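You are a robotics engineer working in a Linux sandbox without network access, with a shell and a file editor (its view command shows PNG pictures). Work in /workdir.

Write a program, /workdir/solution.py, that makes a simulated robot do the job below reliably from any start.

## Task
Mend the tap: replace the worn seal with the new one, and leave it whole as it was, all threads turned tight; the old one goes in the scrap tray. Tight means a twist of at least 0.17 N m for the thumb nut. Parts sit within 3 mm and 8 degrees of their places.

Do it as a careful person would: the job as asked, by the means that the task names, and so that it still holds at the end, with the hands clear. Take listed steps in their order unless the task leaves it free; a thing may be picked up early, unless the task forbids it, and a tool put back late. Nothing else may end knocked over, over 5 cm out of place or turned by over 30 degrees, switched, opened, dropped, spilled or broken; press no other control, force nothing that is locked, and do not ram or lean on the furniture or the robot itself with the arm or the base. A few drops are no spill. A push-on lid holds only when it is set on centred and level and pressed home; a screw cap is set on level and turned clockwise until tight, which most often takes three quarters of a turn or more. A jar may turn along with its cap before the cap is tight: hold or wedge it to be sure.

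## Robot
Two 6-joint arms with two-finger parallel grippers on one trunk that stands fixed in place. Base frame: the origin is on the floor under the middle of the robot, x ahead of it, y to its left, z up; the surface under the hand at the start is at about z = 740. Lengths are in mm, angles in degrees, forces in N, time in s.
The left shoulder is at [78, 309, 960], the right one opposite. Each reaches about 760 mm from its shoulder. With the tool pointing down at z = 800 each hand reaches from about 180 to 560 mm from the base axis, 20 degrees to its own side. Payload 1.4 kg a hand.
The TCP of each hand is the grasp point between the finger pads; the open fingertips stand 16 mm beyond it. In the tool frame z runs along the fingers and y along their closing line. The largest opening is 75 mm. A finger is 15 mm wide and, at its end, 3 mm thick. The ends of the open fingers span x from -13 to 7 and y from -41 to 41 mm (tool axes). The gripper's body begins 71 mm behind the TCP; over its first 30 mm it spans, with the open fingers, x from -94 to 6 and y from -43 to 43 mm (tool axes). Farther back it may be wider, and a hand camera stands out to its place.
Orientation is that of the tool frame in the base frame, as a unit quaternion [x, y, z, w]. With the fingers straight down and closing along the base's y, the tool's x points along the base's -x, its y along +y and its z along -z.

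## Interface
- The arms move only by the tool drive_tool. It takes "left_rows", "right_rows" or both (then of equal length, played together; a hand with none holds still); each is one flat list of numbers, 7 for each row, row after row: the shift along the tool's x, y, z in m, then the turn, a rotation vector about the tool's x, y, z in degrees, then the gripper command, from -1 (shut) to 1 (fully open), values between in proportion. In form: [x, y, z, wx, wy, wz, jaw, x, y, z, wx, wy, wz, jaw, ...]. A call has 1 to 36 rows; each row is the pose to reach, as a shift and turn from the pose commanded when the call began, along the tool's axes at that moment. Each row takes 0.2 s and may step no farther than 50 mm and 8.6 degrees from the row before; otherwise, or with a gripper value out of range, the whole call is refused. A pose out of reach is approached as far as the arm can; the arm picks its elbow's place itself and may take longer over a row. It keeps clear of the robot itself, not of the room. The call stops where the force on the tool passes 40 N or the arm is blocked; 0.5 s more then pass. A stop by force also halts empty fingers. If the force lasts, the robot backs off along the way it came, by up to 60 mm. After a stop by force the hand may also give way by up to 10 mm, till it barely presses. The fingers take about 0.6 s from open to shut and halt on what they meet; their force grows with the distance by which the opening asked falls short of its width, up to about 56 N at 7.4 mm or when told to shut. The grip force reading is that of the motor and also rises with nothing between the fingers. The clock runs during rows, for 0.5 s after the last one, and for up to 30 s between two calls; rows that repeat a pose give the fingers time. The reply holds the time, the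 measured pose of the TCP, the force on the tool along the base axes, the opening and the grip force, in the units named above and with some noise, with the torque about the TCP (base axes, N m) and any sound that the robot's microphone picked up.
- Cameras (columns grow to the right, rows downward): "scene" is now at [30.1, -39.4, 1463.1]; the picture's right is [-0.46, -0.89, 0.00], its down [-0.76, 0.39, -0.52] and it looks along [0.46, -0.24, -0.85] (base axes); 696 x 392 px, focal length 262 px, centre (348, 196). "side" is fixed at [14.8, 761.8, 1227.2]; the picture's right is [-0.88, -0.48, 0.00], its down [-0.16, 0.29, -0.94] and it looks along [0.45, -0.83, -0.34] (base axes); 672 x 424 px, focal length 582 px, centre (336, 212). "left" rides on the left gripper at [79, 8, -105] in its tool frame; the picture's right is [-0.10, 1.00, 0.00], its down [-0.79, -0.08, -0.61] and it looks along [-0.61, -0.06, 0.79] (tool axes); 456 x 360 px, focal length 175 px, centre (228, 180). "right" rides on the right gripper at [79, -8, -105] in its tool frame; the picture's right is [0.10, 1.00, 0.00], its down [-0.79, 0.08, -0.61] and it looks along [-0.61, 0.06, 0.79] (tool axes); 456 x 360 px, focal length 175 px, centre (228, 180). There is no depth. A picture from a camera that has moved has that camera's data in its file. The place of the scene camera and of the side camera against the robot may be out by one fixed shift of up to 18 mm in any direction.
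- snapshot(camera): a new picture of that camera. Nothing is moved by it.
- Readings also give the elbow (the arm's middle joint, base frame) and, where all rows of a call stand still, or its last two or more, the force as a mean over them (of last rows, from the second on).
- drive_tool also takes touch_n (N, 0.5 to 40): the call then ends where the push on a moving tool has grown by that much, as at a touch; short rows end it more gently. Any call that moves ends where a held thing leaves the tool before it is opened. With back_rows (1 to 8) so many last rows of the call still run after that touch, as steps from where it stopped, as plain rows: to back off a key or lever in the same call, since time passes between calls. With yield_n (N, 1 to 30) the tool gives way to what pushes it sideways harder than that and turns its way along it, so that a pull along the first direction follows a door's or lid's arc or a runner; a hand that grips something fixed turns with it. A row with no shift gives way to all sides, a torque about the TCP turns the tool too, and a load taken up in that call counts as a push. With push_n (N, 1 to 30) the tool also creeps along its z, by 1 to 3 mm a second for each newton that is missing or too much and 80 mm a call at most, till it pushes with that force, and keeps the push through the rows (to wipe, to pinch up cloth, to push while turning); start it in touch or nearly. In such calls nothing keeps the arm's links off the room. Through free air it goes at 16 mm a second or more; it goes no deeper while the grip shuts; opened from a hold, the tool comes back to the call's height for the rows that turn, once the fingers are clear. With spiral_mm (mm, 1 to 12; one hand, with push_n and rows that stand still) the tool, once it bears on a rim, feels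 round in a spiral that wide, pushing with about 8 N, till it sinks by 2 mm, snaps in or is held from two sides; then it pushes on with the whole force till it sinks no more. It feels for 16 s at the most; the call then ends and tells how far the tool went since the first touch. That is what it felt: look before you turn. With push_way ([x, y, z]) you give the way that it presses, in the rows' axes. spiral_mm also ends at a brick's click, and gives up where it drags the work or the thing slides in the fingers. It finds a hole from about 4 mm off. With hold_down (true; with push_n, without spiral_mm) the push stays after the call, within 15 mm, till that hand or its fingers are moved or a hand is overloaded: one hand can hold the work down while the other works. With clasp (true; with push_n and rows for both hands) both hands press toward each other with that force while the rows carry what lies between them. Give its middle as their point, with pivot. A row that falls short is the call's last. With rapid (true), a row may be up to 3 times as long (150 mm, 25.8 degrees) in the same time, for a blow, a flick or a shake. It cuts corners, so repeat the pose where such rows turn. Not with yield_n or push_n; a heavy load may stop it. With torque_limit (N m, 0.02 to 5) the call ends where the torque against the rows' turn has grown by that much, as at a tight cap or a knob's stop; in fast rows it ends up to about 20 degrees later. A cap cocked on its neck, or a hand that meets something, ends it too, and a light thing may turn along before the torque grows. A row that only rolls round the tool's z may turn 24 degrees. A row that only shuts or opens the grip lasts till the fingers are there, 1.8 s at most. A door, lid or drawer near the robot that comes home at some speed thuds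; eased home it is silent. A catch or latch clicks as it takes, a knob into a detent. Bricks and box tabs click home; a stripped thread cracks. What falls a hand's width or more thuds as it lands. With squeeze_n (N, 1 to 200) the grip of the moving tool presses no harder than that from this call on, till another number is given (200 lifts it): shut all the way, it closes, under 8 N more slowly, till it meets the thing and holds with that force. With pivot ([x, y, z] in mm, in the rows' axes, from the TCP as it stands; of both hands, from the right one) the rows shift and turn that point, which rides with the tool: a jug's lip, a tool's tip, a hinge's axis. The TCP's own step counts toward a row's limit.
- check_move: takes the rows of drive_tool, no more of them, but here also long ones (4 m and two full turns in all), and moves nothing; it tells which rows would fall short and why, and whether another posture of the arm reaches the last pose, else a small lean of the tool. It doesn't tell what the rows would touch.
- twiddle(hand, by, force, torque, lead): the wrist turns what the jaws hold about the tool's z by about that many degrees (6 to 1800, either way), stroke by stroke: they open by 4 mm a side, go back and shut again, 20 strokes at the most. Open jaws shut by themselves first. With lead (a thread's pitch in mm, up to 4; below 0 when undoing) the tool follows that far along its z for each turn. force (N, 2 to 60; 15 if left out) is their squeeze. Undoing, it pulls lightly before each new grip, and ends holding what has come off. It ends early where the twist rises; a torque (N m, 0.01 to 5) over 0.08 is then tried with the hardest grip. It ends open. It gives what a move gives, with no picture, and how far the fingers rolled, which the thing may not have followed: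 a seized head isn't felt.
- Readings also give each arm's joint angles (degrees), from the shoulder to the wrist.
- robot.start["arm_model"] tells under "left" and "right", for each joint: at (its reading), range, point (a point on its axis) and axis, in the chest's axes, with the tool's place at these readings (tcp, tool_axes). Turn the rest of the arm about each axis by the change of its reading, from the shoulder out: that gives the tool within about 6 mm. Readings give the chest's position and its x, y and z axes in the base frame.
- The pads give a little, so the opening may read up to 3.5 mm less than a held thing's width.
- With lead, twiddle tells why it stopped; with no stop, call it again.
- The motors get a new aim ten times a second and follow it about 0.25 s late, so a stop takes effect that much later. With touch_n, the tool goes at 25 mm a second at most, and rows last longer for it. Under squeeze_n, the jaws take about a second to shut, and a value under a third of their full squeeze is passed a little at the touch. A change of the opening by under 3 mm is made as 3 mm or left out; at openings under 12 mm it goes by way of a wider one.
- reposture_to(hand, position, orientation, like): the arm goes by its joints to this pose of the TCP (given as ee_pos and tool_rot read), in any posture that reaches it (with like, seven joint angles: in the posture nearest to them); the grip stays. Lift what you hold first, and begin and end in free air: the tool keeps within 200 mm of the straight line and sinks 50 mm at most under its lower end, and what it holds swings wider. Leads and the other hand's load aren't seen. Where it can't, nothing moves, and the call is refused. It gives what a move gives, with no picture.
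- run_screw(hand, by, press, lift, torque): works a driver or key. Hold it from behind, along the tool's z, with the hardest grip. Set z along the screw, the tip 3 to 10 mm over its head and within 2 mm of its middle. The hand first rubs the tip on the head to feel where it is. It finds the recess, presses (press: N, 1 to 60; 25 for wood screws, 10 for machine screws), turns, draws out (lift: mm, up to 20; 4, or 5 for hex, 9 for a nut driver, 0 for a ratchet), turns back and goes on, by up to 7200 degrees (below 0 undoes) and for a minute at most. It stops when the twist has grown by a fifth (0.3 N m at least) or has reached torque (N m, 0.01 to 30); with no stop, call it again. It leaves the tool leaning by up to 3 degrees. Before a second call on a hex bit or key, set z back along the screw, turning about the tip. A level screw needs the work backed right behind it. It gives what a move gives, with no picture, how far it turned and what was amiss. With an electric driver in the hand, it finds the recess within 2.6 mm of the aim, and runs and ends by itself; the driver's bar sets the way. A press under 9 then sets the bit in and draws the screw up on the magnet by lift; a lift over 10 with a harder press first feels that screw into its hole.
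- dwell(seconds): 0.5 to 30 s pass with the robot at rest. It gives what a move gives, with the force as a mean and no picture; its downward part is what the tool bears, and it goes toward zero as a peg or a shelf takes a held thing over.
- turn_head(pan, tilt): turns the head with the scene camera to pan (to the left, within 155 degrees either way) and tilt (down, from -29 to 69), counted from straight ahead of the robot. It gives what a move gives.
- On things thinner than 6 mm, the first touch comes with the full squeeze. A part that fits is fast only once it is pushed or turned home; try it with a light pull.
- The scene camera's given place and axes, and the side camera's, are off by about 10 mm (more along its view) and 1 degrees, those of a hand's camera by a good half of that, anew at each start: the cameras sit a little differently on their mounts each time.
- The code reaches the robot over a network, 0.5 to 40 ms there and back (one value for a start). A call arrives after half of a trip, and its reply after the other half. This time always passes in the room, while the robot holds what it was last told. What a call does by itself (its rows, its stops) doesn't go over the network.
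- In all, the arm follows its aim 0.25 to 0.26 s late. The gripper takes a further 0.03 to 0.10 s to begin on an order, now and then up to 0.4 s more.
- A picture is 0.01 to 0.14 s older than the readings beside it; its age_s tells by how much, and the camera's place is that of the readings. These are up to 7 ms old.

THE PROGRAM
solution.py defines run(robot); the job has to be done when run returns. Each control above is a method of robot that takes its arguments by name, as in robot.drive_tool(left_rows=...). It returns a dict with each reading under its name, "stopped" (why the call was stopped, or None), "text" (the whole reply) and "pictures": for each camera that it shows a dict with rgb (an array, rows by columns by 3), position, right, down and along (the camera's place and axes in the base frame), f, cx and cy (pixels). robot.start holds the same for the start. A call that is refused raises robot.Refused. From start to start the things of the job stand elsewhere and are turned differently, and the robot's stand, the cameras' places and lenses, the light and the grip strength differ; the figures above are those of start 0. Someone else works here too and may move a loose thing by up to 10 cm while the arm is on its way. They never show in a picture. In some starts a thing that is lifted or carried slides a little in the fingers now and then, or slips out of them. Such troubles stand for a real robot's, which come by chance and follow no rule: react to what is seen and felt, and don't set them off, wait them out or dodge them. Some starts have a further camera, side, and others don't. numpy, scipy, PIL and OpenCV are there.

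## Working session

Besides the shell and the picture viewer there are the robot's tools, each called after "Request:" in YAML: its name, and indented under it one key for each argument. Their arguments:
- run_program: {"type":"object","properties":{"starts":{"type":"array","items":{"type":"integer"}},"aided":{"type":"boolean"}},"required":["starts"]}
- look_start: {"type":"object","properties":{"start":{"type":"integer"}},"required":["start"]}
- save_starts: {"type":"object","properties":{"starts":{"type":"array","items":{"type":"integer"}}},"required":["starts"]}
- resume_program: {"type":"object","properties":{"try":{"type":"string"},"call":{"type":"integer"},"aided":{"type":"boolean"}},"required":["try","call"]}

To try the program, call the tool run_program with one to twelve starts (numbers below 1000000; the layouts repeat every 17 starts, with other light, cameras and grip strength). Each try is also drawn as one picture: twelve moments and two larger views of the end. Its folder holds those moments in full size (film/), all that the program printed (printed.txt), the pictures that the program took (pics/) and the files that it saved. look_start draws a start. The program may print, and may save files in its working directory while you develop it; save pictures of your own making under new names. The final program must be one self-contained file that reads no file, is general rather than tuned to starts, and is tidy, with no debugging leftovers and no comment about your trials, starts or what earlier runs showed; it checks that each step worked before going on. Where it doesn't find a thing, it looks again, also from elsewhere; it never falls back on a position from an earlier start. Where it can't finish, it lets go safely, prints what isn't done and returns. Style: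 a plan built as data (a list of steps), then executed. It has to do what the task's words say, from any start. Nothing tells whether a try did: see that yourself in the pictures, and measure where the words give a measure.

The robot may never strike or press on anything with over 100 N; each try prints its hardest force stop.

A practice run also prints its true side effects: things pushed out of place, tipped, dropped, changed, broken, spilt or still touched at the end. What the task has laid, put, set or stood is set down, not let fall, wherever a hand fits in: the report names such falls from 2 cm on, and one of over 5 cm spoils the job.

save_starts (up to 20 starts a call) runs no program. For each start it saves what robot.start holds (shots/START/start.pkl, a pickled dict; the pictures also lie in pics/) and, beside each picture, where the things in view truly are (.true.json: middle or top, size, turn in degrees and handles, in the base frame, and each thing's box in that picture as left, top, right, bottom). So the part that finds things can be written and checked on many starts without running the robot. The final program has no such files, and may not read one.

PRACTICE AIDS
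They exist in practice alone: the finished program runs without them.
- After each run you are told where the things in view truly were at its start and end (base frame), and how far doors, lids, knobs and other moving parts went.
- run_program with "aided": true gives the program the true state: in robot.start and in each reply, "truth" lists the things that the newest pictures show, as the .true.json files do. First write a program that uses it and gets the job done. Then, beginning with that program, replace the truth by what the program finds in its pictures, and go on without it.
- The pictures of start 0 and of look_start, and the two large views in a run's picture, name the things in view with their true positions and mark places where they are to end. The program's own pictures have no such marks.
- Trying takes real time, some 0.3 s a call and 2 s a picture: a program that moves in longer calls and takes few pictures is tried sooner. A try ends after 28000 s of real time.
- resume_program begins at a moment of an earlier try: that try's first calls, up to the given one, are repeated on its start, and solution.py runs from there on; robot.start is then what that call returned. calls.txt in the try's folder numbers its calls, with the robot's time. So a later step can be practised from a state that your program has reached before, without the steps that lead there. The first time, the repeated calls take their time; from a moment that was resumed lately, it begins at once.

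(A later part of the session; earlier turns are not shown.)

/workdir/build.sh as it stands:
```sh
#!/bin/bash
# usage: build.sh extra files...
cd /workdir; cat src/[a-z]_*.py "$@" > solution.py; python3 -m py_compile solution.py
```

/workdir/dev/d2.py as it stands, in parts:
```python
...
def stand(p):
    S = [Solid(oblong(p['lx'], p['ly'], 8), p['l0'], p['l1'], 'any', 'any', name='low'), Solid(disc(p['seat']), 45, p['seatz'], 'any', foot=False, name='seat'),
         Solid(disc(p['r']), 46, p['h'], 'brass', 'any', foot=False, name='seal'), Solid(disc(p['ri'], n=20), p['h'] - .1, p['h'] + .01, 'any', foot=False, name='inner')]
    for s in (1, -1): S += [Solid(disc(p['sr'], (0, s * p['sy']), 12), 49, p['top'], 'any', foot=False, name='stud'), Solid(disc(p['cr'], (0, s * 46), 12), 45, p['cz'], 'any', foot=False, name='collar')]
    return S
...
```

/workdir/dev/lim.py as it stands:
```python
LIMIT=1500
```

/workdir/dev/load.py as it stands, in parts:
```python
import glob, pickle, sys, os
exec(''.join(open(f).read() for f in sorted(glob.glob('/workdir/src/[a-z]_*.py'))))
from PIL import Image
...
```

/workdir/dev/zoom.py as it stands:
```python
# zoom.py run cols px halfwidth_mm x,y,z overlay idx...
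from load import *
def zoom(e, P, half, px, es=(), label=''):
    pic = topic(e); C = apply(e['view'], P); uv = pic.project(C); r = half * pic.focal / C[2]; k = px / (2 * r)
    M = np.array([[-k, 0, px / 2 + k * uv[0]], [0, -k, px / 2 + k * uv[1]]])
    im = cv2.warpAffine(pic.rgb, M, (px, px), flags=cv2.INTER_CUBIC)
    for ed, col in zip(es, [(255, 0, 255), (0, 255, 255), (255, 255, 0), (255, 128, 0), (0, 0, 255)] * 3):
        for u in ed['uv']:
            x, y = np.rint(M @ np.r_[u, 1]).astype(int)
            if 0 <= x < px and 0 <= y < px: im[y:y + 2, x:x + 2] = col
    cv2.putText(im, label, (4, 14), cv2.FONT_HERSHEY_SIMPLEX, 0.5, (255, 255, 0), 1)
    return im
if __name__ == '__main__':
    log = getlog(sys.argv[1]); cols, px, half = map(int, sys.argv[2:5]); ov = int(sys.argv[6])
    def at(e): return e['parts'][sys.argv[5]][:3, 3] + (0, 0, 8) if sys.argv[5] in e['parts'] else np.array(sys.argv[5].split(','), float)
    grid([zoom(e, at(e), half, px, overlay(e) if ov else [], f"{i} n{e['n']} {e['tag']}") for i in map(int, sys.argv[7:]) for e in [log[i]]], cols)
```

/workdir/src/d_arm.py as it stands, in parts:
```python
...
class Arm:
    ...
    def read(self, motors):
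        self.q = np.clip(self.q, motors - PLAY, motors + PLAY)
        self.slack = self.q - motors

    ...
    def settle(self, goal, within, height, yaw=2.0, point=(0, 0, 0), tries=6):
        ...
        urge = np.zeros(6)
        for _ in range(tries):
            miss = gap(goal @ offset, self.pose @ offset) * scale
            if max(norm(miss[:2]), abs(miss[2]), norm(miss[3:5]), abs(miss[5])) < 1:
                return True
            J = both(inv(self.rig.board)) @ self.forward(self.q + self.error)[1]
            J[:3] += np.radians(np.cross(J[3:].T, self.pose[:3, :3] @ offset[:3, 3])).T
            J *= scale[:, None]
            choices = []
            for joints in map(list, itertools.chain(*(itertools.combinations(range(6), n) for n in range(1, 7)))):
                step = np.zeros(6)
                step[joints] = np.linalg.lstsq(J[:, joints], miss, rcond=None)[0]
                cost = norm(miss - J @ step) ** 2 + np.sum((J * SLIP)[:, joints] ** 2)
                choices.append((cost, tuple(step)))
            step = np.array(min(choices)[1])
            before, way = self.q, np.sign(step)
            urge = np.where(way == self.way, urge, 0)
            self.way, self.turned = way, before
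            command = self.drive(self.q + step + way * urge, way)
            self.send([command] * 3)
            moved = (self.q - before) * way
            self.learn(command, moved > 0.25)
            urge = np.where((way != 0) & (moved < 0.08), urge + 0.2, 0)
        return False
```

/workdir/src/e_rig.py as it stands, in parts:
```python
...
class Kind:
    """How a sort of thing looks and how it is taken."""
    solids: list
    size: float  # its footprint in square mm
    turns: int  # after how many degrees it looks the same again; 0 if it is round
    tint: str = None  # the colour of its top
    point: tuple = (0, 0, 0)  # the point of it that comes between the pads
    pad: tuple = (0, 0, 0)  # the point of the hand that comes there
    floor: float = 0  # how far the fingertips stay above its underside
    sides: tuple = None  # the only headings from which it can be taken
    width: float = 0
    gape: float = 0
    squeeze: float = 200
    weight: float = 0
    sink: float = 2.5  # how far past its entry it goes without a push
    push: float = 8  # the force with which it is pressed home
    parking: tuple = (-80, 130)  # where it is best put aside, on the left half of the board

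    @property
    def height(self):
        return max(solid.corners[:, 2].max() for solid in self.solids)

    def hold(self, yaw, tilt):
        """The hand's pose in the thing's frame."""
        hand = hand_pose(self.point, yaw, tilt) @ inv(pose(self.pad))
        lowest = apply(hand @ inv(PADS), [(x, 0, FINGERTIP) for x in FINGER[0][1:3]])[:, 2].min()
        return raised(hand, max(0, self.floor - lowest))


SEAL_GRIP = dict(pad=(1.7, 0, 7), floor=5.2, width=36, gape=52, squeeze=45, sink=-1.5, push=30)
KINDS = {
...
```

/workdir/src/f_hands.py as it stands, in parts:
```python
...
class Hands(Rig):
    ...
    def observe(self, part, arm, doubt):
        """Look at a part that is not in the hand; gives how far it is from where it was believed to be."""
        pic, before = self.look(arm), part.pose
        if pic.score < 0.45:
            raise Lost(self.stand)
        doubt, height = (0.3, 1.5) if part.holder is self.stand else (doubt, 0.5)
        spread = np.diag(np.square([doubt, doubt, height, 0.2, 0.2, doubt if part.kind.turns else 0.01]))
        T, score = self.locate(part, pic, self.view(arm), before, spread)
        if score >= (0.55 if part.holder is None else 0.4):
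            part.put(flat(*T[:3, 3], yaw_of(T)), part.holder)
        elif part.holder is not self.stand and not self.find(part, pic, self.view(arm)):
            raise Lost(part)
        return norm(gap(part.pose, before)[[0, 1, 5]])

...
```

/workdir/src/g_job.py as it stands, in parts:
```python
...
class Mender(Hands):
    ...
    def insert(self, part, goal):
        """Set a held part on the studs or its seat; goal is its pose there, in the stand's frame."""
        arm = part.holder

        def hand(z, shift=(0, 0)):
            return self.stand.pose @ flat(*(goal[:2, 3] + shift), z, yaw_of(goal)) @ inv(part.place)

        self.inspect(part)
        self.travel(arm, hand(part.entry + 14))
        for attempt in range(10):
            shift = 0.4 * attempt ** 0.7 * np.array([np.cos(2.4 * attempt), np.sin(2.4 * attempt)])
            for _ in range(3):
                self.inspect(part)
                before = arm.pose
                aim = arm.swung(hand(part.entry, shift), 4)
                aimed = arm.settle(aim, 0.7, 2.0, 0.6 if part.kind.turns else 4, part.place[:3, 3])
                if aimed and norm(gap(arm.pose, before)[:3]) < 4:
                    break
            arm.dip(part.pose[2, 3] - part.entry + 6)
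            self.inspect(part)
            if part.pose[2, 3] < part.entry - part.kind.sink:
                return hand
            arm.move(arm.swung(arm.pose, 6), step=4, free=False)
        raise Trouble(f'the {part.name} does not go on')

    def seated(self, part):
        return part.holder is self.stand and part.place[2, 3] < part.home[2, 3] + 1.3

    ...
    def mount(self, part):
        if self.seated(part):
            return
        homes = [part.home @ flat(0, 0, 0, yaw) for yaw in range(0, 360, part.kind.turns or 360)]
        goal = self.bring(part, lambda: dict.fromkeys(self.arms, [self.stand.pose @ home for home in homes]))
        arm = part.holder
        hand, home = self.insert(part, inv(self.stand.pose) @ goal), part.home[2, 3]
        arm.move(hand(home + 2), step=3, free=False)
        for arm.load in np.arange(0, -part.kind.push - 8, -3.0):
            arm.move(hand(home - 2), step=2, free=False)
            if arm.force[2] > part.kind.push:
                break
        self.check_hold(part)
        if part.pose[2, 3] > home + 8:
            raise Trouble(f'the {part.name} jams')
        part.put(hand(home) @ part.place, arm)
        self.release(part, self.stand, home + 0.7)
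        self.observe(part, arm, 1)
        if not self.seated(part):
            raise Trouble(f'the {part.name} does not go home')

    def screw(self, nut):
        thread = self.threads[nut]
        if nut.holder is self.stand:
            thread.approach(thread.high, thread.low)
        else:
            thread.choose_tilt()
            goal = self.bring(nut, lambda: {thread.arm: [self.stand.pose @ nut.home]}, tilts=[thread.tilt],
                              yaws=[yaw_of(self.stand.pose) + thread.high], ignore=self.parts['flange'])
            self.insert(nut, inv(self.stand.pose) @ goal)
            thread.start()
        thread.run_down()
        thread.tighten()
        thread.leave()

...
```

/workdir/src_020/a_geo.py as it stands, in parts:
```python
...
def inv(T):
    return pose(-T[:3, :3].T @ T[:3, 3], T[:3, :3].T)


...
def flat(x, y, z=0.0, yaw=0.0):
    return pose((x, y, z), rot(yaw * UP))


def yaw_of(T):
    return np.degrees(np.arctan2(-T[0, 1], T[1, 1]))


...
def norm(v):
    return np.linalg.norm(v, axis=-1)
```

View /workdir/runs/021_start24/film.png

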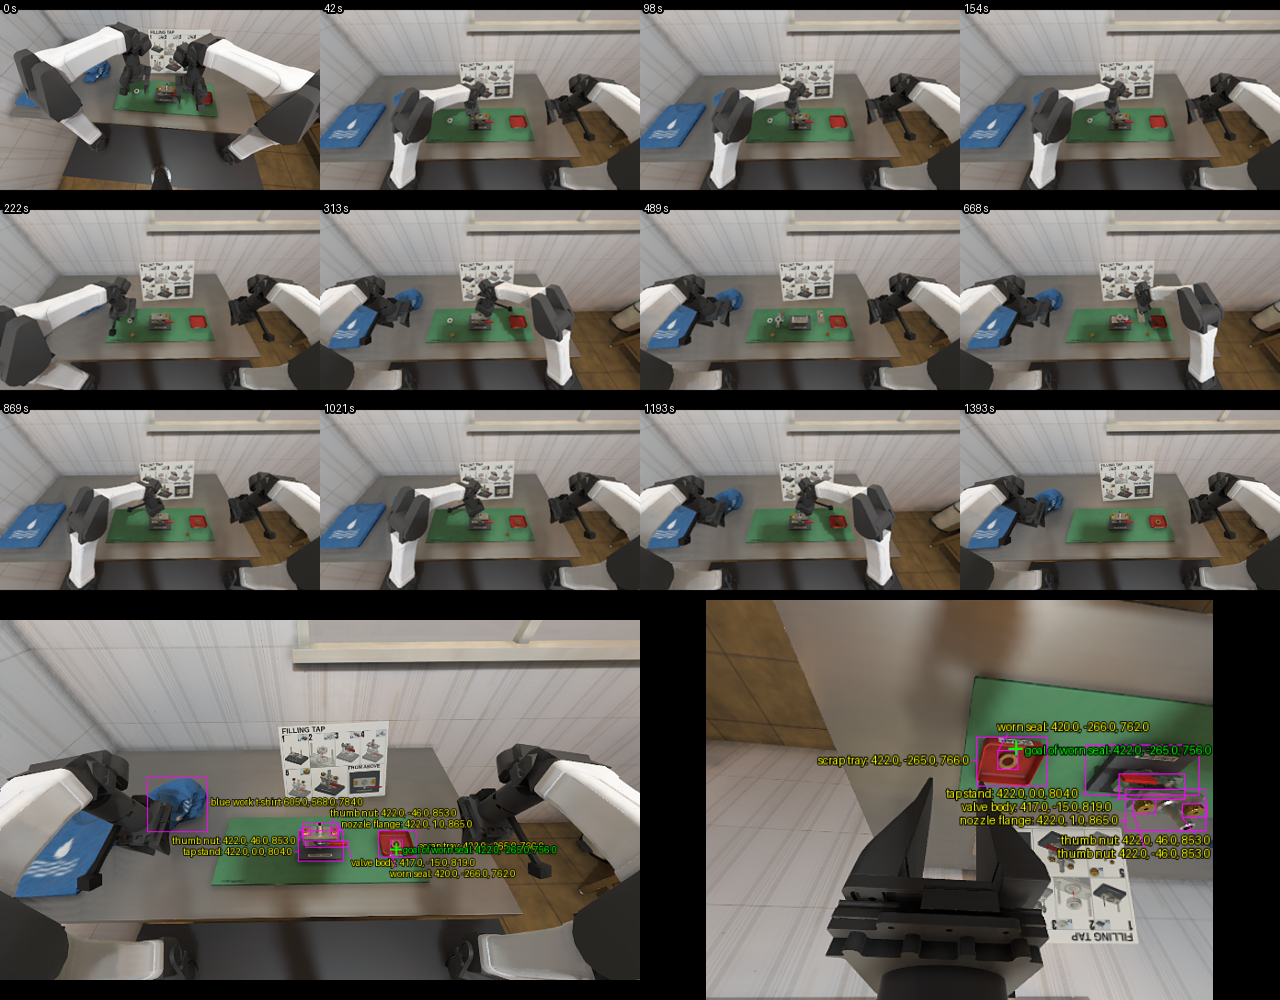

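```bash
cd /workdir && sed -n '142,153p;198,208p' runs/021_start24/printed.txt | cut -c1-170; echo; sed -n '255,322p' runs/021_start24/printed.txt | cut -c1-150 | grep -v "   back"
```

```text
[391 699s]    DIP 9.0 [-0.7 -0.5 -6.5 -0.5  0.6 -0. ] F [-3.1 -1.8 -3. ]
[392 699s] look#32 r jump [-0.2 -0.2 -0.1] [(1.0, 88), (0.91, 112)] stand [ 0.5 -0.1  0.1]
[392 699s]    flange [  0.4  -0.7 100.4] [-0.6  2.1 -0. ] moved [-0. -0. -0.] score 0.88 true-est [-0.5  1.4 -1.4] yaw 0 tilt 2
[393 701s]    move r [  0.   0. 125.] miss [ 1.1  1.1  2.   0.1 -0.  -0.2] F [10.6  6.3 -2.5] load 3.0
[394 703s]    move r [  0.   0. 121.] miss [ 0.5  1.   4.9  0.1 -0.4 -0.4] F [5.4 3.7 0.6] load 0.0
[395 704s]    move r [  0.   0. 121.] miss [ 0.2  1.   3.2  0.  -0.4 -0.3] F [-3.3 -2.9  6.7] load -3.0
[396 706s]    move r [  0.   0. 121.] miss [ 0.2  0.6  2.   0.1 -0.2 -0.1] F [-6.2 -3.4 10.7] load -6.0
[398 708s]    grip 42 42.5 0.0 shift [0.2 0.1 1.7]
[399 710s]    move r [  0.   1. 161.] miss [-0.1 -0.   1.  -0.1  0.1  0. ] F [ 0.3  0.4 -3.2] load 0.0
[400 710s] look#33 r jump [-0.2  0.1 -1.5] [(1.0, 88), (0.96, 174)] stand [ 0.4 -0.1  0.1]
[400 710s]    flange [ 0.4 -0.2 86. ] [-0.1  0.  -0.1] moved [0.2 0.3 1.3] score 0.9 true-est [-0.4  1.1 -2. ] yaw 0 tilt 0
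mount flange: the flange does not go home
[465 780s]    DIP 11.4 [ -1.2  -1.1 -10.2  -0.8   0.9   0. ] F [-5.8 -5.3 -4.2]
[466 780s] look#46 r jump [0.5 0.2 0.3] [(0.99, 92), (0.93, 205)] stand [ 0.3 -0.4  0.1]
[466 780s]    flange [-0.4 -1.1 99.5] [-1.5  1.3  0.1] moved [-0.  0.  0.] score 0.92 true-est [-0.3  0.3  0.5] yaw 0 tilt 3
[467 782s]    move r [ -1.  -1. 123.] miss [-0.3  1.  -0.4  0.1 -0.1  0.1] F [ 8.2  7.9 -3.5] load 3.0
[468 783s]    move r [ -1.  -1. 119.] miss [-0.7  1.1  1.7  0.1  0.1  0.1] F [-0.5 -0.6  4.2] load 0.0
[469 784s]    move r [ -1.  -1. 119.] miss [-1.3  0.8  0.4  0.   0.2  0.3] F [-2.5 -2.2  7.9] load -3.0
[470 786s]    move r [ -1.  -1. 119.] miss [-1.3  0.6 -0.3 -0.1  0.3  0.3] F [ 0.4  0.1 13.1] load -6.0
[472 788s]    grip 42 42.2 0.1 shift [0.  0.2 1.4]
[473 790s]    move r [ -2.   0. 161.] miss [-1.4 -1.3 -2.3 -0.2  0.2  0.1] F [-0.5  0.  -4.1] load 0.0
[474 790s] look#47 r jump [ 0.2 -0.1  0.2] [(1.0, 94), (0.88, 227)] stand [ 0.3 -0.4  0.1]
[474 790s]    flange [-0.1  0.2 83.8] [-0.  -0.1  0. ] moved [-0.5  0.4 -0.9] score 0.74 true-est [-0.9  0.8  0.2] yaw 0 tilt 0

[540 866s]    DIP 9.6 [-1.4  0.9 -7.6  0.6  0.8 -0. ] F [-5.4  4.8  0.7]
[541 866s] look#60 l jump [ 0.1 -0.5 -0.3] [(1.0, 53), (0.94, 243)] stand [ 0.6 -0.8  0.1]
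[541 866s]    left nut [-0.2 45.6 99.8] [1.6 1.1 3.1] moved [0. 0. 0.] score 0.97 true-est [ 0.1  0.6 -0.8] yaw 3 tilt 0
[542 869s]    stroke [-2.2 -1.   0.8  0.3 -0.2 -0.3] 23.3 40.7 Tz 0.09 z 99.2 yaw -75
[544 873s] look#61 l jump [ 0.6  0.5 -0.5] [(1.0, 51), (0.87, 253)] stand [ 0.7 -0.9  0.1]
[544 873s]    left nut [ 0.5 45.2 99.1] [-0.  -0.   0.1] moved [-0.   0.   0.2] score 0.96 true-est [-0.5  0.8 -0.1] yaw 270 tilt 0
[545 876s]    stroke [-1.2 -1.7 -0.6 -0.1 -0.2 -0.5] 23.7 22.6 Tz 0.08 z 99.1 yaw -75
[547 884s]    stroke [-1.6 -0.4  0.2  0.5  0.1 -0.5] 23.7 24.1 Tz 0.1 z 98.9 yaw -75
[549 890s]    stroke [-1.5 -0.6 -0.1  0.4 -0.3 -0.3] 23.7 23.4 Tz 0.04 z 98.6 yaw -75
[551 898s]    stroke [-1.2 -1.6  0.   0.1 -0.3 -0.5] 23.7 22.8 Tz 0.07 z 98.4 yaw -75
[553 904s]    stroke [-1.7 -0.5 -0.1  0.5  0.1 -0.2] 23.7 22.7 Tz 0.1 z 98.1 yaw -75
[555 911s]    stroke [-1.  -1.5  1.   0.2 -0.  -0.3] 23.7 22.9 Tz 0.05 z 97.9 yaw -75
[557 918s]    stroke [-1.4 -1.  -0.   0.2 -0.3 -0.1] 23.7 22.5 Tz 0.09 z 97.6 yaw -75
[559 921s] look#62 l jump [ 0.1 -0.1 -0.3] [(1.0, 52), (0.85, 255)] stand [ 0.7 -0.9  0.1]
[559 921s]    left nut [ 0.6 45.1 97.4] [-0.  -0.   0.1] moved [-0.  0.  0.] score 0.96 true-est [-0.6  0.9 -0.4] yaw -5 tilt 0
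[560 925s]    stroke [-1.1 -1.3 -0.1  0.2 -0.2 -0.1] 23.7 21.5 Tz 0.1 z 97.4 yaw -75
[562 931s]    stroke [-1.3 -1.5  0.2 -0.1 -0.3 -0.5] 23.7 22.1 Tz 0.04 z 97.2 yaw -75
[564 938s]    stroke [-1.6  0.2 -0.   0.4  0.2 -0.3] 23.7 22.5 Tz 0.09 z 96.9 yaw -75
[566 945s]    stroke [-1.1 -1.8  0.  -0.  -0.3 -0.4] 23.7 22.2 Tz 0.11 z 96.7 yaw -75
[568 952s]    stroke [-1.1 -1.5  0.5 -0.  -0.2 -0.2] 23.7 22.6 Tz 0.11 z 96.4 yaw -75
[570 959s]    stroke [-1.5 -0.2 -0.3  0.5  0.  -0.4] 23.7 22.4 Tz 0.04 z 96.2 yaw -75
[572 966s]    stroke [-1.2 -1.7  0.3  0.1 -0.4 -0.1] 23.7 22.3 Tz 0.08 z 95.9 yaw -75
[574 969s] look#63 l jump [ 0.1 -0.2 -0. ] [(1.0, 52), (0.87, 254)] stand [ 0.8 -1.   0.2]
[574 969s]    left nut [ 0.7 45.  95.7] [ 0.  -0.   0.2] moved [ 0. -0. -0.] score 0.98 true-est [-0.7  1.  -0.7] yaw 86 tilt 0
[575 973s]    stroke [-1.6 -1.  -0.   0.4 -0.2 -0.4] 23.7 22.8 Tz 0.11 z 95.7 yaw -75
[577 980s]    stroke [-1.7 -1.3  0.3 -0.1 -0.  -0. ] 23.7 22.1 Tz 0.11 z 95.4 yaw -75
[579 986s]    stroke [-1.7 -1.1  0.2  0.2 -0.1 -0.2] 23.7 21.9 Tz 0.1 z 95.2 yaw -75
[581 993s]    stroke [-1.6 -0.9  0.3  0.2  0.1 -0.3] 23.7 21.9 Tz 0.09 z 94.9 yaw -75
[583 1000s]    stroke [-1.6  0.1 -0.1  0.3  0.1 -0. ] 23.7 22.2 Tz 0.1 z 94.7 yaw -75
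[585 1007s]    stroke [-1.4 -1.1 -0.6  0.2  0.  -0.2] 23.7 21.5 Tz 0.09 z 94.4 yaw -75
[587 1014s]    stroke [-1.2 -1.6  0.3  0.2  0.  -0.3] 23.7 22.0 Tz 0.08 z 94.2 yaw -75
[589 1017s] look#64 l jump [ 0.3 -0.2 -0.2] [(1.0, 52), (0.83, 251)] stand [ 0.9 -1.   0.2]
[589 1017s]    left nut [ 0.7 45.  93.8] [ 0.  -0.   0.2] moved [-0.   0.  -0.1] score 0.98 true-est [-0.7  1.  -0.8] yaw 176 tilt 0
[590 1021s]    stroke [-1.2 -1.  -0.4  0.5  0.1 -0.2] 23.7 21.4 Tz 0.1 z 93.8 yaw -75
[592 1028s]    stroke [-1.2 -1.3  0.1  0.2  0.1  0.5] 23.7 22.1 Tz 0.27 z 93.6 yaw -75
[594 1034s]    stroke [-0.8 -1.9  0.2 -0.4  0.1  1.2] 24.1 23.6 Tz 0.31 z 93.3 yaw -75
[596 1038s] look#65 l jump [ 0.3 -0.3  0.1] [(1.0, 50), (0.86, 252)] stand [ 1.  -1.   0.2]
[596 1038s]    left nut [ 0.8 45.  93.4] [-0.  -0.   0.2] moved [0.  0.  0.3] score 0.94 true-est [-0.8  1.  -0.4] yaw -20 tilt 0
[597 1040s]    stroke [ 0.2 -0.1 -0.1 -0.1 -0.2  2.4] 23.7 60.6 Tz 0.55 z 93.4 yaw 7.5
[599 1042s]    grip 34.0 33.7 0.0 shift [-0.1  0.4 -0.2]
[600 1042s] look#66 l jump [ 0.1 -0.1 -0.1] [(1.0, 51), (0.85, 260)] stand [ 1.  -1.   0.2]
[600 1042s]    left nut [ 0.9 45.  93.5] [-0.  -0.   0.2] moved [-0.   0.   0.1] score 0.96 true-est [-0.9  1.  -0.5] yaw -25 tilt 0
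[601 1044s]    move l [  1.  45. 141.] miss [ 0.7 -0.5  0.2  0.1  0.1  0. ] F [ 1.7 -0.9 -3.3] load 0.0
```

```bash
cd /workdir && sed -n '346,428p' runs/021_start24/printed.txt | cut -c1-150 | grep -v "look#"; sed -n '20,53p' runs/021_start24/printed.txt | cut -c1-150 | grep -v "look#"
```

```text
[620 1071s]    move r [  1. -47. 130.] miss [-0.  -0.1  1.  -0.1  0.1  0.3] F [-8.7 -6.2 -2. ] load 0.4
[621 1071s]    right nut [  3.3 -47.7 120. ] [-0.5 -0.6 -0.3] moved [ 0.  -0.  -0.1] score 1.0 true-est [ 0.8 -1.4 -1. ] yaw 1 tilt 1
[627 1078s]    settle False 6 from [ 1.1 -1.1 12.2] to [-0.2  0.2 -0.2 -1.1  0.7  4.6]
[628 1078s]    right nut [  2.1 -46.6 107.4] [-0.7  0.1  4.1] moved [ 0. -0. -0.] score 1.0 true-est [ 0.9 -1.5 -1.4] yaw 6 tilt 1
[634 1086s]    settle False 6 from [-0.1  0.3 -0.5] to [-0.1 -0.1  0.  -1.2  0.7  3.8]
[635 1086s]    right nut [  1.8 -46.9 107.7] [-0.9  0.2  3.3] moved [-0. -0. -0.] score 1.0 true-est [ 1.2 -1.3 -1.7] yaw 5 tilt 2
[641 1092s]    settle False 6 from [-0.3  0.1 -0.2] to [-0.1  0.   0.9 -1.2  0.7  3. ]
[642 1094s]    DIP 10.7 [-0.6 -0.3 -3.7 -0.3  0.5  0. ] F [-8. -6.  2.]
[643 1094s]    right nut [  1.1 -47.2 105.4] [-1.2  0.8  2.4] moved [-0. -0. -0.] score 0.94 true-est [ 0.8 -1.  -1.4] yaw 4 tilt 2
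[644 1096s]    move r [  2. -46. 123.] miss [-0.3 -0.2 -2.1 -0.3  0.4  0. ] F [ 4.6  2.  -2.8] load 0.4
[645 1096s]    right nut [  1.5 -47.1 107.9] [-1.2  0.5  2.4] moved [-0.  0. -0.] score 1.0 true-est [ 1.4 -1.  -0.9] yaw 4 tilt 2
[651 1103s]    settle False 6 from [-0.2 -0.2  0.1] to [-0.4 -0.2  0.2 -1.5  1.   3. ]
[652 1103s]    right nut [  1.7 -46.7 108.6] [-1.1  0.5  2.4] moved [-0.  0. -0.] score 1.0 true-est [ 1.3 -0.5 -0.6] yaw 4 tilt 2
[658 1110s]    settle False 6 from [-0.1  0.3  0.7] to [-0.3  0.4  1.2 -1.3  1.   2.5]
[659 1110s]    right nut [  1.2 -46.7 108.8] [-1.   0.6  1.9] moved [-0.  0. -0.] score 1.0 true-est [ 1.7 -0.5 -0.8] yaw 3 tilt 2
[665 1117s]    settle False 6 from [-0.5  0.4  1. ] to [ 0.4  0.3  1.6 -1.4  0.7  3.4]
[666 1119s]    DIP 11.4 [-0.4 -0.3 -4.1 -0.2  0.4 -0. ] F [-3.7 -2.6  4.6]
[667 1119s]    right nut [  1.4 -47.2 105.4] [-1.3  0.7  2.8] moved [0.1 0.  0. ] score 0.97 true-est [ 1.5 -1.  -1.4] yaw 4 tilt 2
[668 1120s]    move r [  2. -46. 123.] miss [ 0.9  0.6  2.9  0.2 -0.3  0. ] F [7.3 4.  0.1] load 0.4
[669 1120s]    right nut [  3.3 -46.2 112.9] [-0.9 -0.2  2.7] moved [-0.  0.  0.] score 1.0 true-est [ 0.7  0.1 -0.9] yaw 4 tilt 1
[675 1127s]    settle False 6 from [1.3 2.  5.1] to [-0.2  0.4 -0.3 -1.9  1.3  1.4]
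[676 1127s]    right nut [  1.5 -47.8 107.2] [-1.6  0.9  0.8] moved [-0. -0. -0.] score 1.0 true-est [ 1.3 -0.5 -1.2] yaw 2 tilt 2
[682 1134s]    settle False 6 from [-0.6  0.5 -0.6] to [ 0.2  0.6 -0.  -1.9  1.1  2. ]
[683 1134s]    right nut [  2.5 -47.2 108.8] [-1.5  0.4  1.4] moved [-0. -0. -0.] score 0.97 true-est [ 1.4 -1.  -0.8] yaw 3 tilt 2
[689 1142s]    settle False 6 from [0.4 1.1 1. ] to [ 0.3  0.2  1.3 -2.   1.2  0.2]
[690 1143s]    DIP 11.1 [-0.5 -0.4 -4.3 -0.3  0.4  0. ] F [-3.6 -2.   3.3]
[691 1143s]    right nut [  1.7 -48.8 105.2] [-2.1  1.1 -0.3] moved [ 0.1 -0.  -0. ] score 1.0 true-est [ 1.1 -0.5 -0.2] yaw 1 tilt 2
[692 1144s]    move r [  3. -47. 123.] miss [ 0.5  0.3  2.1  0.1 -0.1  0. ] F [ 4.2  2.4 -1.5] load 0.4
[693 1144s]    right nut [  3.  -48.1 112.4] [-1.6  0.4 -0.4] moved [-0.  0. -0.] score 0.97 true-est [ 1.  -0.2 -1.4] yaw 1 tilt 2
[699 1152s]    settle False 6 from [ 0.4 -1.   4.6] to [ 0.1  0.4  1.  -1.8  1.   2.4]
[700 1152s]    right nut [  2.9 -46.4 109.4] [-1.4  0.4  1.9] moved [-0.  0. -0.] score 0.97 true-est [ 1.   0.2 -1.4] yaw 3 tilt 1
[706 1159s]    settle False 6 from [0.4 0.8 1.5] to [ 0.3 -0.  -0.7 -2.1  1.1  1.8]
[707 1159s]    right nut [  2.7 -47.4 106.6] [-1.8  0.7  1.3] moved [ 0. -0. -0.] score 0.97 true-est [ 1.2  0.1 -0.6] yaw 3 tilt 2
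[713 1166s]    settle False 6 from [ 0.2 -0.2 -1.3] to [ 0.   0.2 -0.4 -2.   1.3  1. ]
[714 1168s]    DIP 9.4 [-0.5 -0.4 -2.4 -0.2  0.2 -0. ] F [-5.6 -2.8  3.3]
[715 1168s]    right nut [  2.  -47.2 105. ] [-1.8  1.1  0.6] moved [ 0.1 -0.  -0. ] score 1.0 true-est [ 0.9 -0.  -1. ] yaw 2 tilt 2
[716 1169s]    move r [  3. -46. 123.] miss [ 0.3  0.2  1.1 -0.   0.1  0. ] F [ 4.1  2.2 -2. ] load 0.4
[717 1169s]    right nut [  3.1 -46.7 110.4] [-1.5  0.6  0.5] moved [-0.1  0.   0. ] score 1.0 true-est [ 0.8 -0.5 -1.4] yaw 2 tilt 1
[720 1173s]    settle True 3 from [2.1 1.5 2.6] to [ 0.1  0.1  1.2 -0.8  0.2 -3.3]
[721 1174s]    DIP 11.0 [-0.9 -0.6 -4.5 -0.3  0.5 -0. ] F [-4.8 -2.8  4. ]
[722 1174s]    right nut [ -0.2 -48.5 105.3] [-0.7  0.1 -3.9] moved [ 0. -0. -0.] score 1.0 true-est [ 1.2  0.4 -1.3] yaw -2 tilt 1
[723 1176s]    move r [  1. -47. 123.] miss [ 0.1  0.   0.3 -0.1  0.1  0. ] F [ 4.3  1.8 -1.3] load 0.4
[724 1176s]    right nut [  0.8 -47.8 110.5] [-0.4 -0.4 -3.9] moved [-0.  0.  0.] score 0.97 true-est [ 1.2 -0.3 -1.5] yaw -2 tilt 0
[730 1183s]    settle False 6 from [-2.2  0.9  2.7] to [-0.1  0.   1.3 -1.1 -0.8 -0.3]
[731 1183s]    right nut [  3.2 -48.6 109.6] [-0.8 -1.4 -0.9] moved [-0.  0. -0.] score 1.0 true-est [ 1.  -0.6 -0.6] yaw 1 tilt 1
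[737 1190s]    settle False 6 from [0.1 0.1 1.8] to [-0.5  0.   1.7 -1.1 -0.7 -0.8]
[738 1190s]    right nut [  2.5 -48.6 109.7] [-0.7 -1.2 -1.5] moved [ 0.  0. -0.] score 0.97 true-est [ 1.6 -0.5 -1.7] yaw 0 tilt 1
[744 1197s]    settle False 6 from [-0.4  0.1  1.9] to [-0.6  0.3  0.1 -1.1 -0.7  0.2]
[745 1199s]    DIP 9.9 [-0.5 -0.3 -2.8 -0.2  0.3  0. ] F [-8.9 -5.1  2.3]
[746 1199s]    right nut [  1.9 -48.7 105.4] [-0.9 -0.9 -0.5] moved [ 0.1 -0.  -0. ] score 0.97 true-est [ 1.2 -0.5 -1.4] yaw 1 tilt 1
[747 1200s]    move r [  2. -48. 123.] miss [ 0.9  0.6  3.2  0.2 -0.3  0. ] F [ 6.3  3.5 -0.4] load 0.4
[748 1200s]    right nut [  3.6 -47.5 112.8] [-0.4 -1.8 -0.5] moved [-0.  0.  0.] score 1.0 true-est [ 1.7  0.4 -0.8] yaw 1 tilt 1
[749 1202s]    settle True 1 from [ 2.1 -0.7  4.9] to [-0.3 -0.1 -0.9 -0.7 -0.3 -0.4]
[750 1202s]    right nut [  1.1 -47.  106.9] [-0.4 -0.7 -1.1] moved [-0.  0.  0.] score 1.0 true-est [ 1.  -0.  -0.9] yaw 0 tilt 0
[751 1203s]    DIP 8.9 [-1.8  0.2 -7.3 -0.2  1.   0.2] F [-2.4 -1.8  1.7]
[752 1203s]    right nut [ -1.2 -46.1 100.1] [-0.5  0.2 -0.9] moved [-0. -0. -0.] score 0.88 true-est [ 1.2  0.  -1.1] yaw 1 tilt 0
[753 1206s]    stroke [-0.4 -0.1  0.1  0.5  0.1 -0.4] 23.3 40.1 Tz 0.12 z 99.2 yaw -15
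[754 1209s]    back [-0.6  0.5 -2.1  0.  -0.   0. ] 34.4 0.0 Tz -0.08 z 99.0 yaw 75
[238 504s]    new seal [ 21.5 214.7  24.6] [-0.1 -0.8  0. ] moved [-0. -0. -0.] score 1.0 true-est [-0.4 -0.7  0.4] yaw 53 tilt 0
[239 507s]    move l [ 20. 215. 129.] miss [-0.3  0.1  1.6  0.   0.  -0. ] F [-2.5  0.6 -3.7] load 0
[240 510s]    move l [-1.  1. 77.] miss [-1.5 -2.3 -0.5  0.1 -0.1 -0.3] F [ 1.7 -0.7  3. ] load 0
[241 510s]    new seal [-2.2 -1.2 60.1] [  0.5   0.2 -42.7] moved [-0.1 -0.  -0. ] score 0.87 true-est [ 0.2  0.3 -0.1] yaw 10 tilt 1
[244 514s]    settle True 3 from [-3.  -0.3  7.6] to [ 0.1 -0.1 -0.   1.1  0.4  3.7]
[245 514s]    new seal [ 0.2 -1.6 52.1] [  0.6   0.3 -38.7] moved [-0. -0. -0.] score 0.89 true-est [ 0.8  0.6 -0.1] yaw 14 tilt 1
[251 521s]    settle False 6 from [-0.5 -0.7 -0.3] to [ 0.  -0.2 -0.4  1.2  0.2  2.6]
[252 521s]    new seal [ 1.2 -0.7 52. ] [  1.1   0.1 -39.9] moved [-0. -0. -0.] score 0.94 true-est [ 0.9  0.8 -0. ] yaw 13 tilt 1
[258 528s]    settle False 6 from [ 0.6  0.2 -0.4] to [-0.1 -0.7 -0.4  1.1  0.3  1.3]
[259 530s]    DIP 9.6 [-1.1  0.9 -4.4  0.4  0.4 -0. ] F [-4.2  2.7  2.9]
[260 530s]    new seal [-0.3 -0.1 47.6] [  1.1   0.7 -41.1] moved [-0.   0.  -0.1] score 0.82 true-est [0.3 0.2 0.4] yaw 11 tilt 2
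[261 532s]    move l [-1.  1. 63.] miss [ 0.6 -0.3 -0.2 -0.3  0.5  0.3] F [ 7.2 -7.4 -0.3] load 0
[262 533s]    move l [-1.  1. 59.] miss [ 0.6  0.2  3.5 -0.5  0.1  0.3] F [ 7.5 -6.1  1. ] load 0.0
[263 534s]    move l [-1.  1. 59.] miss [ 0.1  0.1  3.  -0.3  0.   0.2] F [0.1 1.2 7.4] load -3.0
[264 536s]    move l [-1.  1. 59.] miss [-0.2  0.2  1.7 -0.2  0.1 -0. ] F [-1.4  0.4  7.7] load -6.0
[265 537s]    move l [-1.  1. 59.] miss [-0.4  0.2  0.7 -0.   0.  -0.1] F [-1.   1.5 12. ] load -9.0
[266 538s]    move l [-1.  1. 59.] miss [-0.6  0.5  0.3  0.   0.1 -0. ] F [ 0.1  0.5 13.9] load -12.0
[267 539s]    move l [-1.  1. 59.] miss [-1.1  0.6 -0.2  0.1  0.2 -0.1] F [-2.2  1.8 15.3] load -15.0
[268 540s]    move l [-1.  1. 59.] miss [-1.6  0.9 -0.6  0.2  0.3 -0.1] F [-0.3  0.5 18.7] load -18.0
[269 541s]    move l [-1.  1. 59.] miss [-1.9  2.3 -1.6  0.4  0.5 -0.1] F [-4.3  1.8 22.3] load -21.0
[270 543s]    move l [-1.  1. 59.] miss [-2.3  2.1 -2.   0.8  0.9 -0. ] F [-4.5  3.3 22.3] load -24.0
[271 544s]    move l [-1.  1. 59.] miss [-4.6  3.7 -4.2  0.9  0.9 -0.1] F [ 2.3 -0.3 20.3] load -27.0
[272 546s]    move l [-1.  1. 59.] miss [-3.6  2.5 -3.2  1.   1.  -0.1] F [-1.9  1.8 21. ] load -30.0
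[273 547s]    move l [-1.  1. 59.] miss [-4.9  4.4 -5.3  1.2  1.2 -0. ] F [ 5.9 -3.8 25.5] load -33.0
[274 549s]    move l [-1.  1. 59.] miss [-5.4  4.6 -6.2  1.2  1.3 -0.1] F [ 5.8 -3.9 26.6] load -36.0
[276 552s]    grip 52 52.2 0.0 shift [ 4.  -3.3  7.4]
[277 553s]    move l [-3.  3. 76.] miss [-1.1  0.9 -2.6  0.3  0.4 -0. ] F [-0.4 -0.8 -3.8] load 0.0
[278 553s]    new seal [-0.6 -0.  46.1] [ -0.   -0.  -42.4] moved [ 0.   0.1 -0.6] score 0.92 true-est [ 0.6  0.  -0.1] yaw 10 tilt 0
```

```bash
cd /workdir && sed -n '323,440p' runs/021_start24/printed.txt | cut -c1-150 | grep -E "look#" ; cd dev && python3 zoom.py 21_24 2 600 110 0,-30,50 1 73 76 && cd ..
```

```text
[605 1052s] look#67 r jump [0.1 1.2 0.3] [(0.94, 117), (0.94, 211)] stand [-0.9  2.   0.2]
[607 1054s] look#68 r jump [0.1 0.4 0. ] [(0.79, 96), (0.99, 176)] stand [-0.8  2.2  0.2]
[609 1056s] look#69 r jump [ 0.2  0.  -0.3] [(0.88, 74), (0.97, 144)] stand [-0.8  2.   0.1]
[615 1062s] look#70 r jump [0.2 0.2 0. ] [(0.92, 66), (0.89, 133)] stand [-0.7  2.1  0.1]
[618 1066s] look#71 r jump [ 0.1 -0.4 -0.1] [(0.89, 100), (0.9, 220)] stand [-0.7  1.9  0.1]
[621 1071s] look#72 r jump [ 1.9 -0.3  1.1] [(1.0, 89), (0.96, 254)] stand [-0.6  1.9  0.2]
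[628 1078s] look#73 r jump [ 0.  -0.1 -0.3] [(1.0, 82), (0.97, 239)] stand [-0.7  1.7  0.2]
[635 1086s] look#74 r jump [-0.3  0.1 -0.2] [(1.0, 83), (0.97, 236)] stand [-0.7  1.6  0.1]
[643 1094s] look#75 r jump [-0.2  0.   0.4] [(1.0, 83), (0.98, 234)] stand [-0.7  1.5  0.1]
[645 1096s] look#76 r jump [-0.3 -0.4 -1.2] [(0.99, 84), (0.95, 238)] stand [-0.7  1.4  0.1]
[652 1103s] look#77 r jump [0.4 0.4 0.5] [(1.0, 83), (0.97, 236)] stand [-0.7  1.3  0.1]
[659 1110s] look#78 r jump [-0.1 -0.1 -0.2] [(1.0, 84), (0.98, 241)] stand [-0.7  1.2  0.1]
[667 1119s] look#79 r jump [-0.2 -0.1  0. ] [(1.0, 83), (0.97, 233)] stand [-0.7  1.1  0.1]
[669 1120s] look#80 r jump [-0.2 -0.4 -1.1] [(1.0, 84), (0.96, 243)] stand [-0.7  1.   0.1]
[676 1127s] look#81 r jump [-0.3  0.1 -0.3] [(1.0, 85), (0.98, 237)] stand [-0.7  0.9  0.1]
[683 1134s] look#82 r jump [0.2 0.5 1. ] [(0.96, 84), (0.98, 236)] stand [-0.7  0.9  0.2]
[691 1143s] look#83 r jump [-0.2 -0.2  0.4] [(0.95, 86), (0.96, 231)] stand [-0.7  0.8  0.2]
[693 1144s] look#84 r jump [-0.3 -0.4 -0.6] [(1.0, 87), (0.98, 243)] stand [-0.7  0.8  0.2]
[700 1152s] look#85 r jump [0.2 0.2 0.5] [(1.0, 84), (0.97, 241)] stand [-0.7  0.7  0.1]
[707 1159s] look#86 r jump [-0.1 -0.1 -0.5] [(1.0, 83), (0.96, 239)] stand [-0.7  0.7  0.1]
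[715 1168s] look#87 r jump [-0.1  0.1 -0. ] [(1.0, 84), (0.95, 234)] stand [-0.7  0.6  0.1]
[717 1169s] look#88 r jump [-0.3 -0.5 -1.4] [(1.0, 84), (0.98, 243)] stand [-0.7  0.6  0.1]
[722 1174s] look#89 r jump [-0.3  0.2  0.9] [(1.0, 91), (0.92, 275)] stand [-0.7  0.6  0.1]
[724 1176s] look#90 r jump [-0.2 -0.1 -0.9] [(1.0, 92), (0.94, 281)] stand [-0.7  0.5  0.1]
[731 1183s] look#91 r jump [0.2 0.1 0.5] [(1.0, 90), (0.97, 266)] stand [-0.8  0.5  0.1]
[738 1190s] look#92 r jump [0.  0.1 0.1] [(0.99, 90), (0.94, 266)] stand [-0.8  0.5  0.1]
[746 1199s] look#93 r jump [0.  0.1 0.3] [(1.0, 87), (0.97, 264)] stand [-0.8  0.5  0.1]
[748 1200s] look#94 r jump [-0.5 -0.3 -1.6] [(1.0, 89), (0.95, 273)] stand [-0.8  0.4  0.1]
[750 1202s] look#95 r jump [-0.1 -0.1 -0. ] [(0.99, 88), (0.97, 264)] stand [-0.9  0.4  0.1]
[752 1203s] look#96 r jump [-0.3  0.7  0.5] [(1.0, 85), (0.92, 265)] stand [-1.   0.4  0.1]
[755 1209s] look#97 r jump [ 0.4 -0.1 -0.8] [(1.0, 86), (0.92, 268)] stand [-1.   0.3  0.1]
```

View /workdir/pics/m.png

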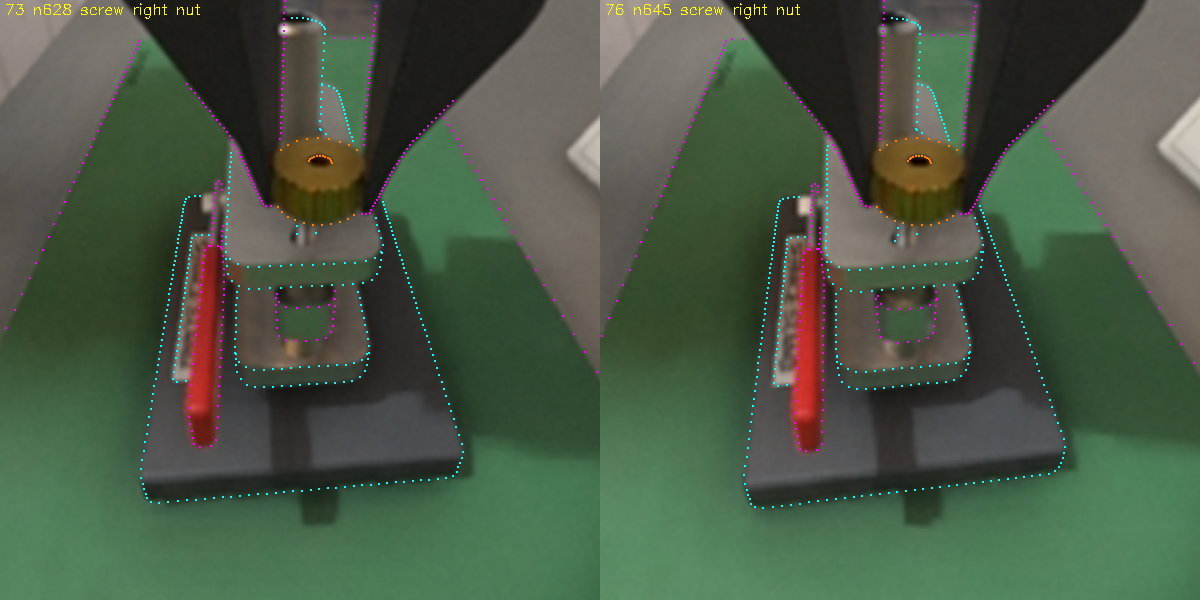

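```bash
cd /workdir && cat > dev/ed.py <<'EOF'
def sub(path, old, new, count=1):
    s = open(path).read()
    assert s.count(old) >= 1, (path, old)
    open(path, 'w').write(s.replace(old, new, count))
def block(path, start, end, new):
    s = open(path).read()
    a = s.index(start); b = s.index(end, a + 1) if end else len(s)
    open(path, 'w').write(s[:a] + new + s[b:])
A, B, C, D, E, F, G = ('/workdir/src/' + n + '.py' for n in ('a_geo', 'b_shapes', 'c_vision', 'd_arm', 'e_rig', 'f_hands', 'g_job'))
H = '/workdir/dev/hooks.py'
EOF
cd dev && python3 - <<'EOF'
from ed import *
sub(G, '''        """Set a held part on the studs or its seat; goal is its pose there, in the stand's frame."""
        arm = part.holder

        def hand(z, shift=(0, 0)):
            return self.stand.pose @ flat(*(goal[:2, 3] + shift), z, yaw_of(goal)) @ inv(part.place)
''', '''        """Set a held part on the studs or its seat, turned as at the goal; gives the hand's pose for each height."""
        arm, turns = part.holder, part.kind.turns or 1
        yaw = turns * round(yaw_of(inv(self.stand.pose) @ goal) / turns)

        def hand(z, shift=(0, 0)):
            return self.stand.pose @ flat(*(part.home[:2, 3] + shift), z, yaw) @ inv(part.place)
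''')
sub(G, "self.insert(part, inv(self.stand.pose) @ goal)", "self.insert(part, goal)")
sub(G, "self.insert(nut, inv(self.stand.pose) @ goal)", "self.insert(nut, goal)")
sub(G, "part.place[2, 3] < part.home[2, 3] + 1.3", "part.place[2, 3] < part.home[2, 3] + 1.3 + 2.5 * part.kind.play")
sub(G, "np.arange(0, -part.kind.push - 8, -3.0)", "np.arange(0, -1.4 * part.kind.push, -3.0)")
sub(F, "(0.3, 1.5) if part.holder is self.stand", "(0.3 + part.kind.play, 1.5) if part.holder is self.stand")
sub(E, "    sink: float = 2.5", "    play: float = 0.6  # how far off its middle it may sit in the tap\n    sink: float = 2.5")
sub(E, "squeeze=45, sink=-1.5,", "squeeze=45, play=0, sink=-1.5,")
sub(D, "            choices = []\n", "            choices = [(norm(miss) ** 2, ())]\n")
sub(D, "            step = np.array(min(choices)[1])\n", "            step = np.array(min(choices)[1])\n            if not step.any():\n                return True\n")
EOF
cd .. && echo "LIMIT=1800" > dev/lim.py && ./build.sh dev/hooks.py dev/lim.py
```

```text
(no output)
```

Request:
run_program:
  starts: [34,35,37,41,42,43,45,50,36,38,44,46]
  aided: true

```text
start 34: the program ran to its end; ended at 813 s after 500 calls; force stops 0; side effects: tap stand is still touched; tap seat is still touched; picture: runs/022_start34/film.png
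truly, at the start (base frame, mm): new seal middle [360.0, 120.0, 758.0], turned 81.0 degrees; valve body middle [466.0, -66.0, 819.0], turned -90.0 degrees; nozzle flange middle [472.0, -50.0, 865.0], turned -90.0 degrees; thumb nut middle [472.0, -4.0, 853.0], turned -90.0 degrees; thumb nut middle [472.0, -96.0, 853.0], turned -90.0 degrees; tap scrap top [472.0, -315.0, 756.0], turned -90.0 degrees; scrap tray middle [472.0, -315.0, 766.0], turned -90.0 degrees; tap stand middle [472.0, -50.0, 804.0], turned -90.0 degrees; green parts board middle [472.0, -50.0, 746.0], turned -90.0 degrees
truly, at the end (base frame, mm): new seal middle [472.0, -50.0, 804.0], turned 92.0 degrees; valve body middle [503.0, 81.0, 769.0], turned 0.0 degrees; nozzle flange middle [517.0, -199.0, 781.0], turned -180.0 degrees; thumb nut middle [499.0, 142.0, 760.0], turned -116.0 degrees; thumb nut middle [384.0, -230.0, 760.0], turned -150.0 degrees; worn seal middle [472.0, -314.0, 762.0], turned -137.0 degrees; tap scrap top [472.0, -315.0, 756.0], turned -90.0 degrees; tap stand middle [472.0, -50.0, 804.0], turned -90.0 degrees; green parts board middle [472.0, -50.0, 746.0], turned -90.0 degrees; scrap tray middle [472.0, -315.0, 766.0], turned -90.0 degrees; tap leaflet middle [773.0, -120.0, 873.0], turned -85.0 degrees; blue work t-shirt middle [655.0, 517.0, 784.0], its own corners (two of the hem, then the upper outer ends) [[750.0, 527.0, 745.0], [645.0, 498.0, 742.0], [735.0, 647.0, 752.0], [725.0, 458.0, 741.0]], the middle of its top edge [544.0, 550.0, 745.0], 12% lying open
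                                                                                                                                                                                                                                                                                                                                                                                                                                                                                                                                                                                                                                                                                                                                                                                                                                                                                                                                                                                                                                                                                                                                                                                                                                                                                                                                                                                                                                                                                                                                                                                                                                                                                                                                                                                                                                                                                                                                                                                                                                                                                                                                                                                                                                                                                                                                                                                                                                                                                                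                                                                                                  .

start 35: the program ran to its end; ended at 1277 s after 732 calls; force stops 0; side effects: none; picture: runs/022_start35/film.png
truly, at the start (base frame, mm): new seal middle [377.0, 297.0, 758.0], turned 131.0 degrees; valve body middle [466.0, 84.0, 819.0], turned -90.0 degrees; nozzle flange middle [472.0, 100.0, 865.0], turned -90.0 degrees; thumb nut middle [472.0, 146.0, 853.0], turned -90.0 degrees; thumb nut middle [472.0, 54.0, 853.0], turned -90.0 degrees; tap scrap top [472.0, -165.0, 756.0], turned -90.0 degrees; tap stand middle [472.0, 100.0, 804.0], turned -90.0 degrees; green parts board middle [472.0, 100.0, 746.0], turned -90.0 degrees; scrap tray middle [472.0, -165.0, 766.0], turned -90.0 degrees
truly, at the end (base frame, mm): new seal middle [472.0, 100.0, 804.0], turned 75.0 degrees; valve body middle [467.0, 84.0, 819.0], turned -90.0 degrees; nozzle flange middle [473.0, 101.0, 865.0], turned -90.0 degrees; thumb nut middle [472.0, 146.0, 853.0], turned -111.0 degrees; thumb nut middle [472.0, 54.0, 853.0], turned -119.0 degrees; worn seal middle [480.0, -166.0, 762.0], turned -98.0 degrees; tap scrap top [472.0, -165.0, 756.0], turned -90.0 degrees; scrap tray middle [472.0, -165.0, 766.0], turned -90.0 degrees; tap stand middle [472.0, 100.0, 804.0], turned -90.0 degrees; green parts board middle [472.0, 100.0, 746.0], turned -90.0 degrees
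                                                                                                                                                                                                                                                                                                                                                                                                                                                                                                                                                                                                                                                                                                                                                                                                                                                                                                                                                                                                                                                                                                                                                                                                                                                                                                                                                                                                                                                                                                                                                                                                                                                                                                                                                                                                                                                                                                                                                                                                                                                                                                                                                                                                                                                                                                                                                                                                                                                                                                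                                                                                                  .

start 37: the program ran to its end; ended at 1220 s after 665 calls; force stops 0; side effects: none; picture: runs/022_start37/film.png
truly, at the start (base frame, mm): new seal middle [543.0, 260.0, 758.0], turned -7.0 degrees; valve body middle [466.0, 34.0, 819.0], turned -90.0 degrees; nozzle flange middle [472.0, 50.0, 865.0], turned -90.0 degrees; thumb nut middle [472.0, 96.0, 853.0], turned -90.0 degrees; thumb nut middle [472.0, 4.0, 853.0], turned -90.0 degrees; tap scrap top [472.0, -215.0, 756.0], turned -90.0 degrees; tap stand middle [472.0, 50.0, 804.0], turned -90.0 degrees; scrap tray middle [472.0, -215.0, 766.0], turned -90.0 degrees; green parts board middle [472.0, 50.0, 746.0], turned -90.0 degrees
truly, at the end (base frame, mm): new seal middle [472.0, 50.0, 804.0], turned -64.0 degrees; valve body middle [467.0, 35.0, 819.0], turned -90.0 degrees; nozzle flange middle [473.0, 50.0, 865.0], turned -90.0 degrees; thumb nut middle [472.0, 96.0, 853.0], turned -115.0 degrees; thumb nut middle [472.0, 4.0, 853.0], turned -116.0 degrees; worn seal middle [470.0, -215.0, 762.0], turned -135.0 degrees; tap scrap top [472.0, -215.0, 756.0], turned -90.0 degrees; scrap tray middle [472.0, -215.0, 766.0], turned -90.0 degrees; tap stand middle [472.0, 50.0, 804.0], turned -90.0 degrees
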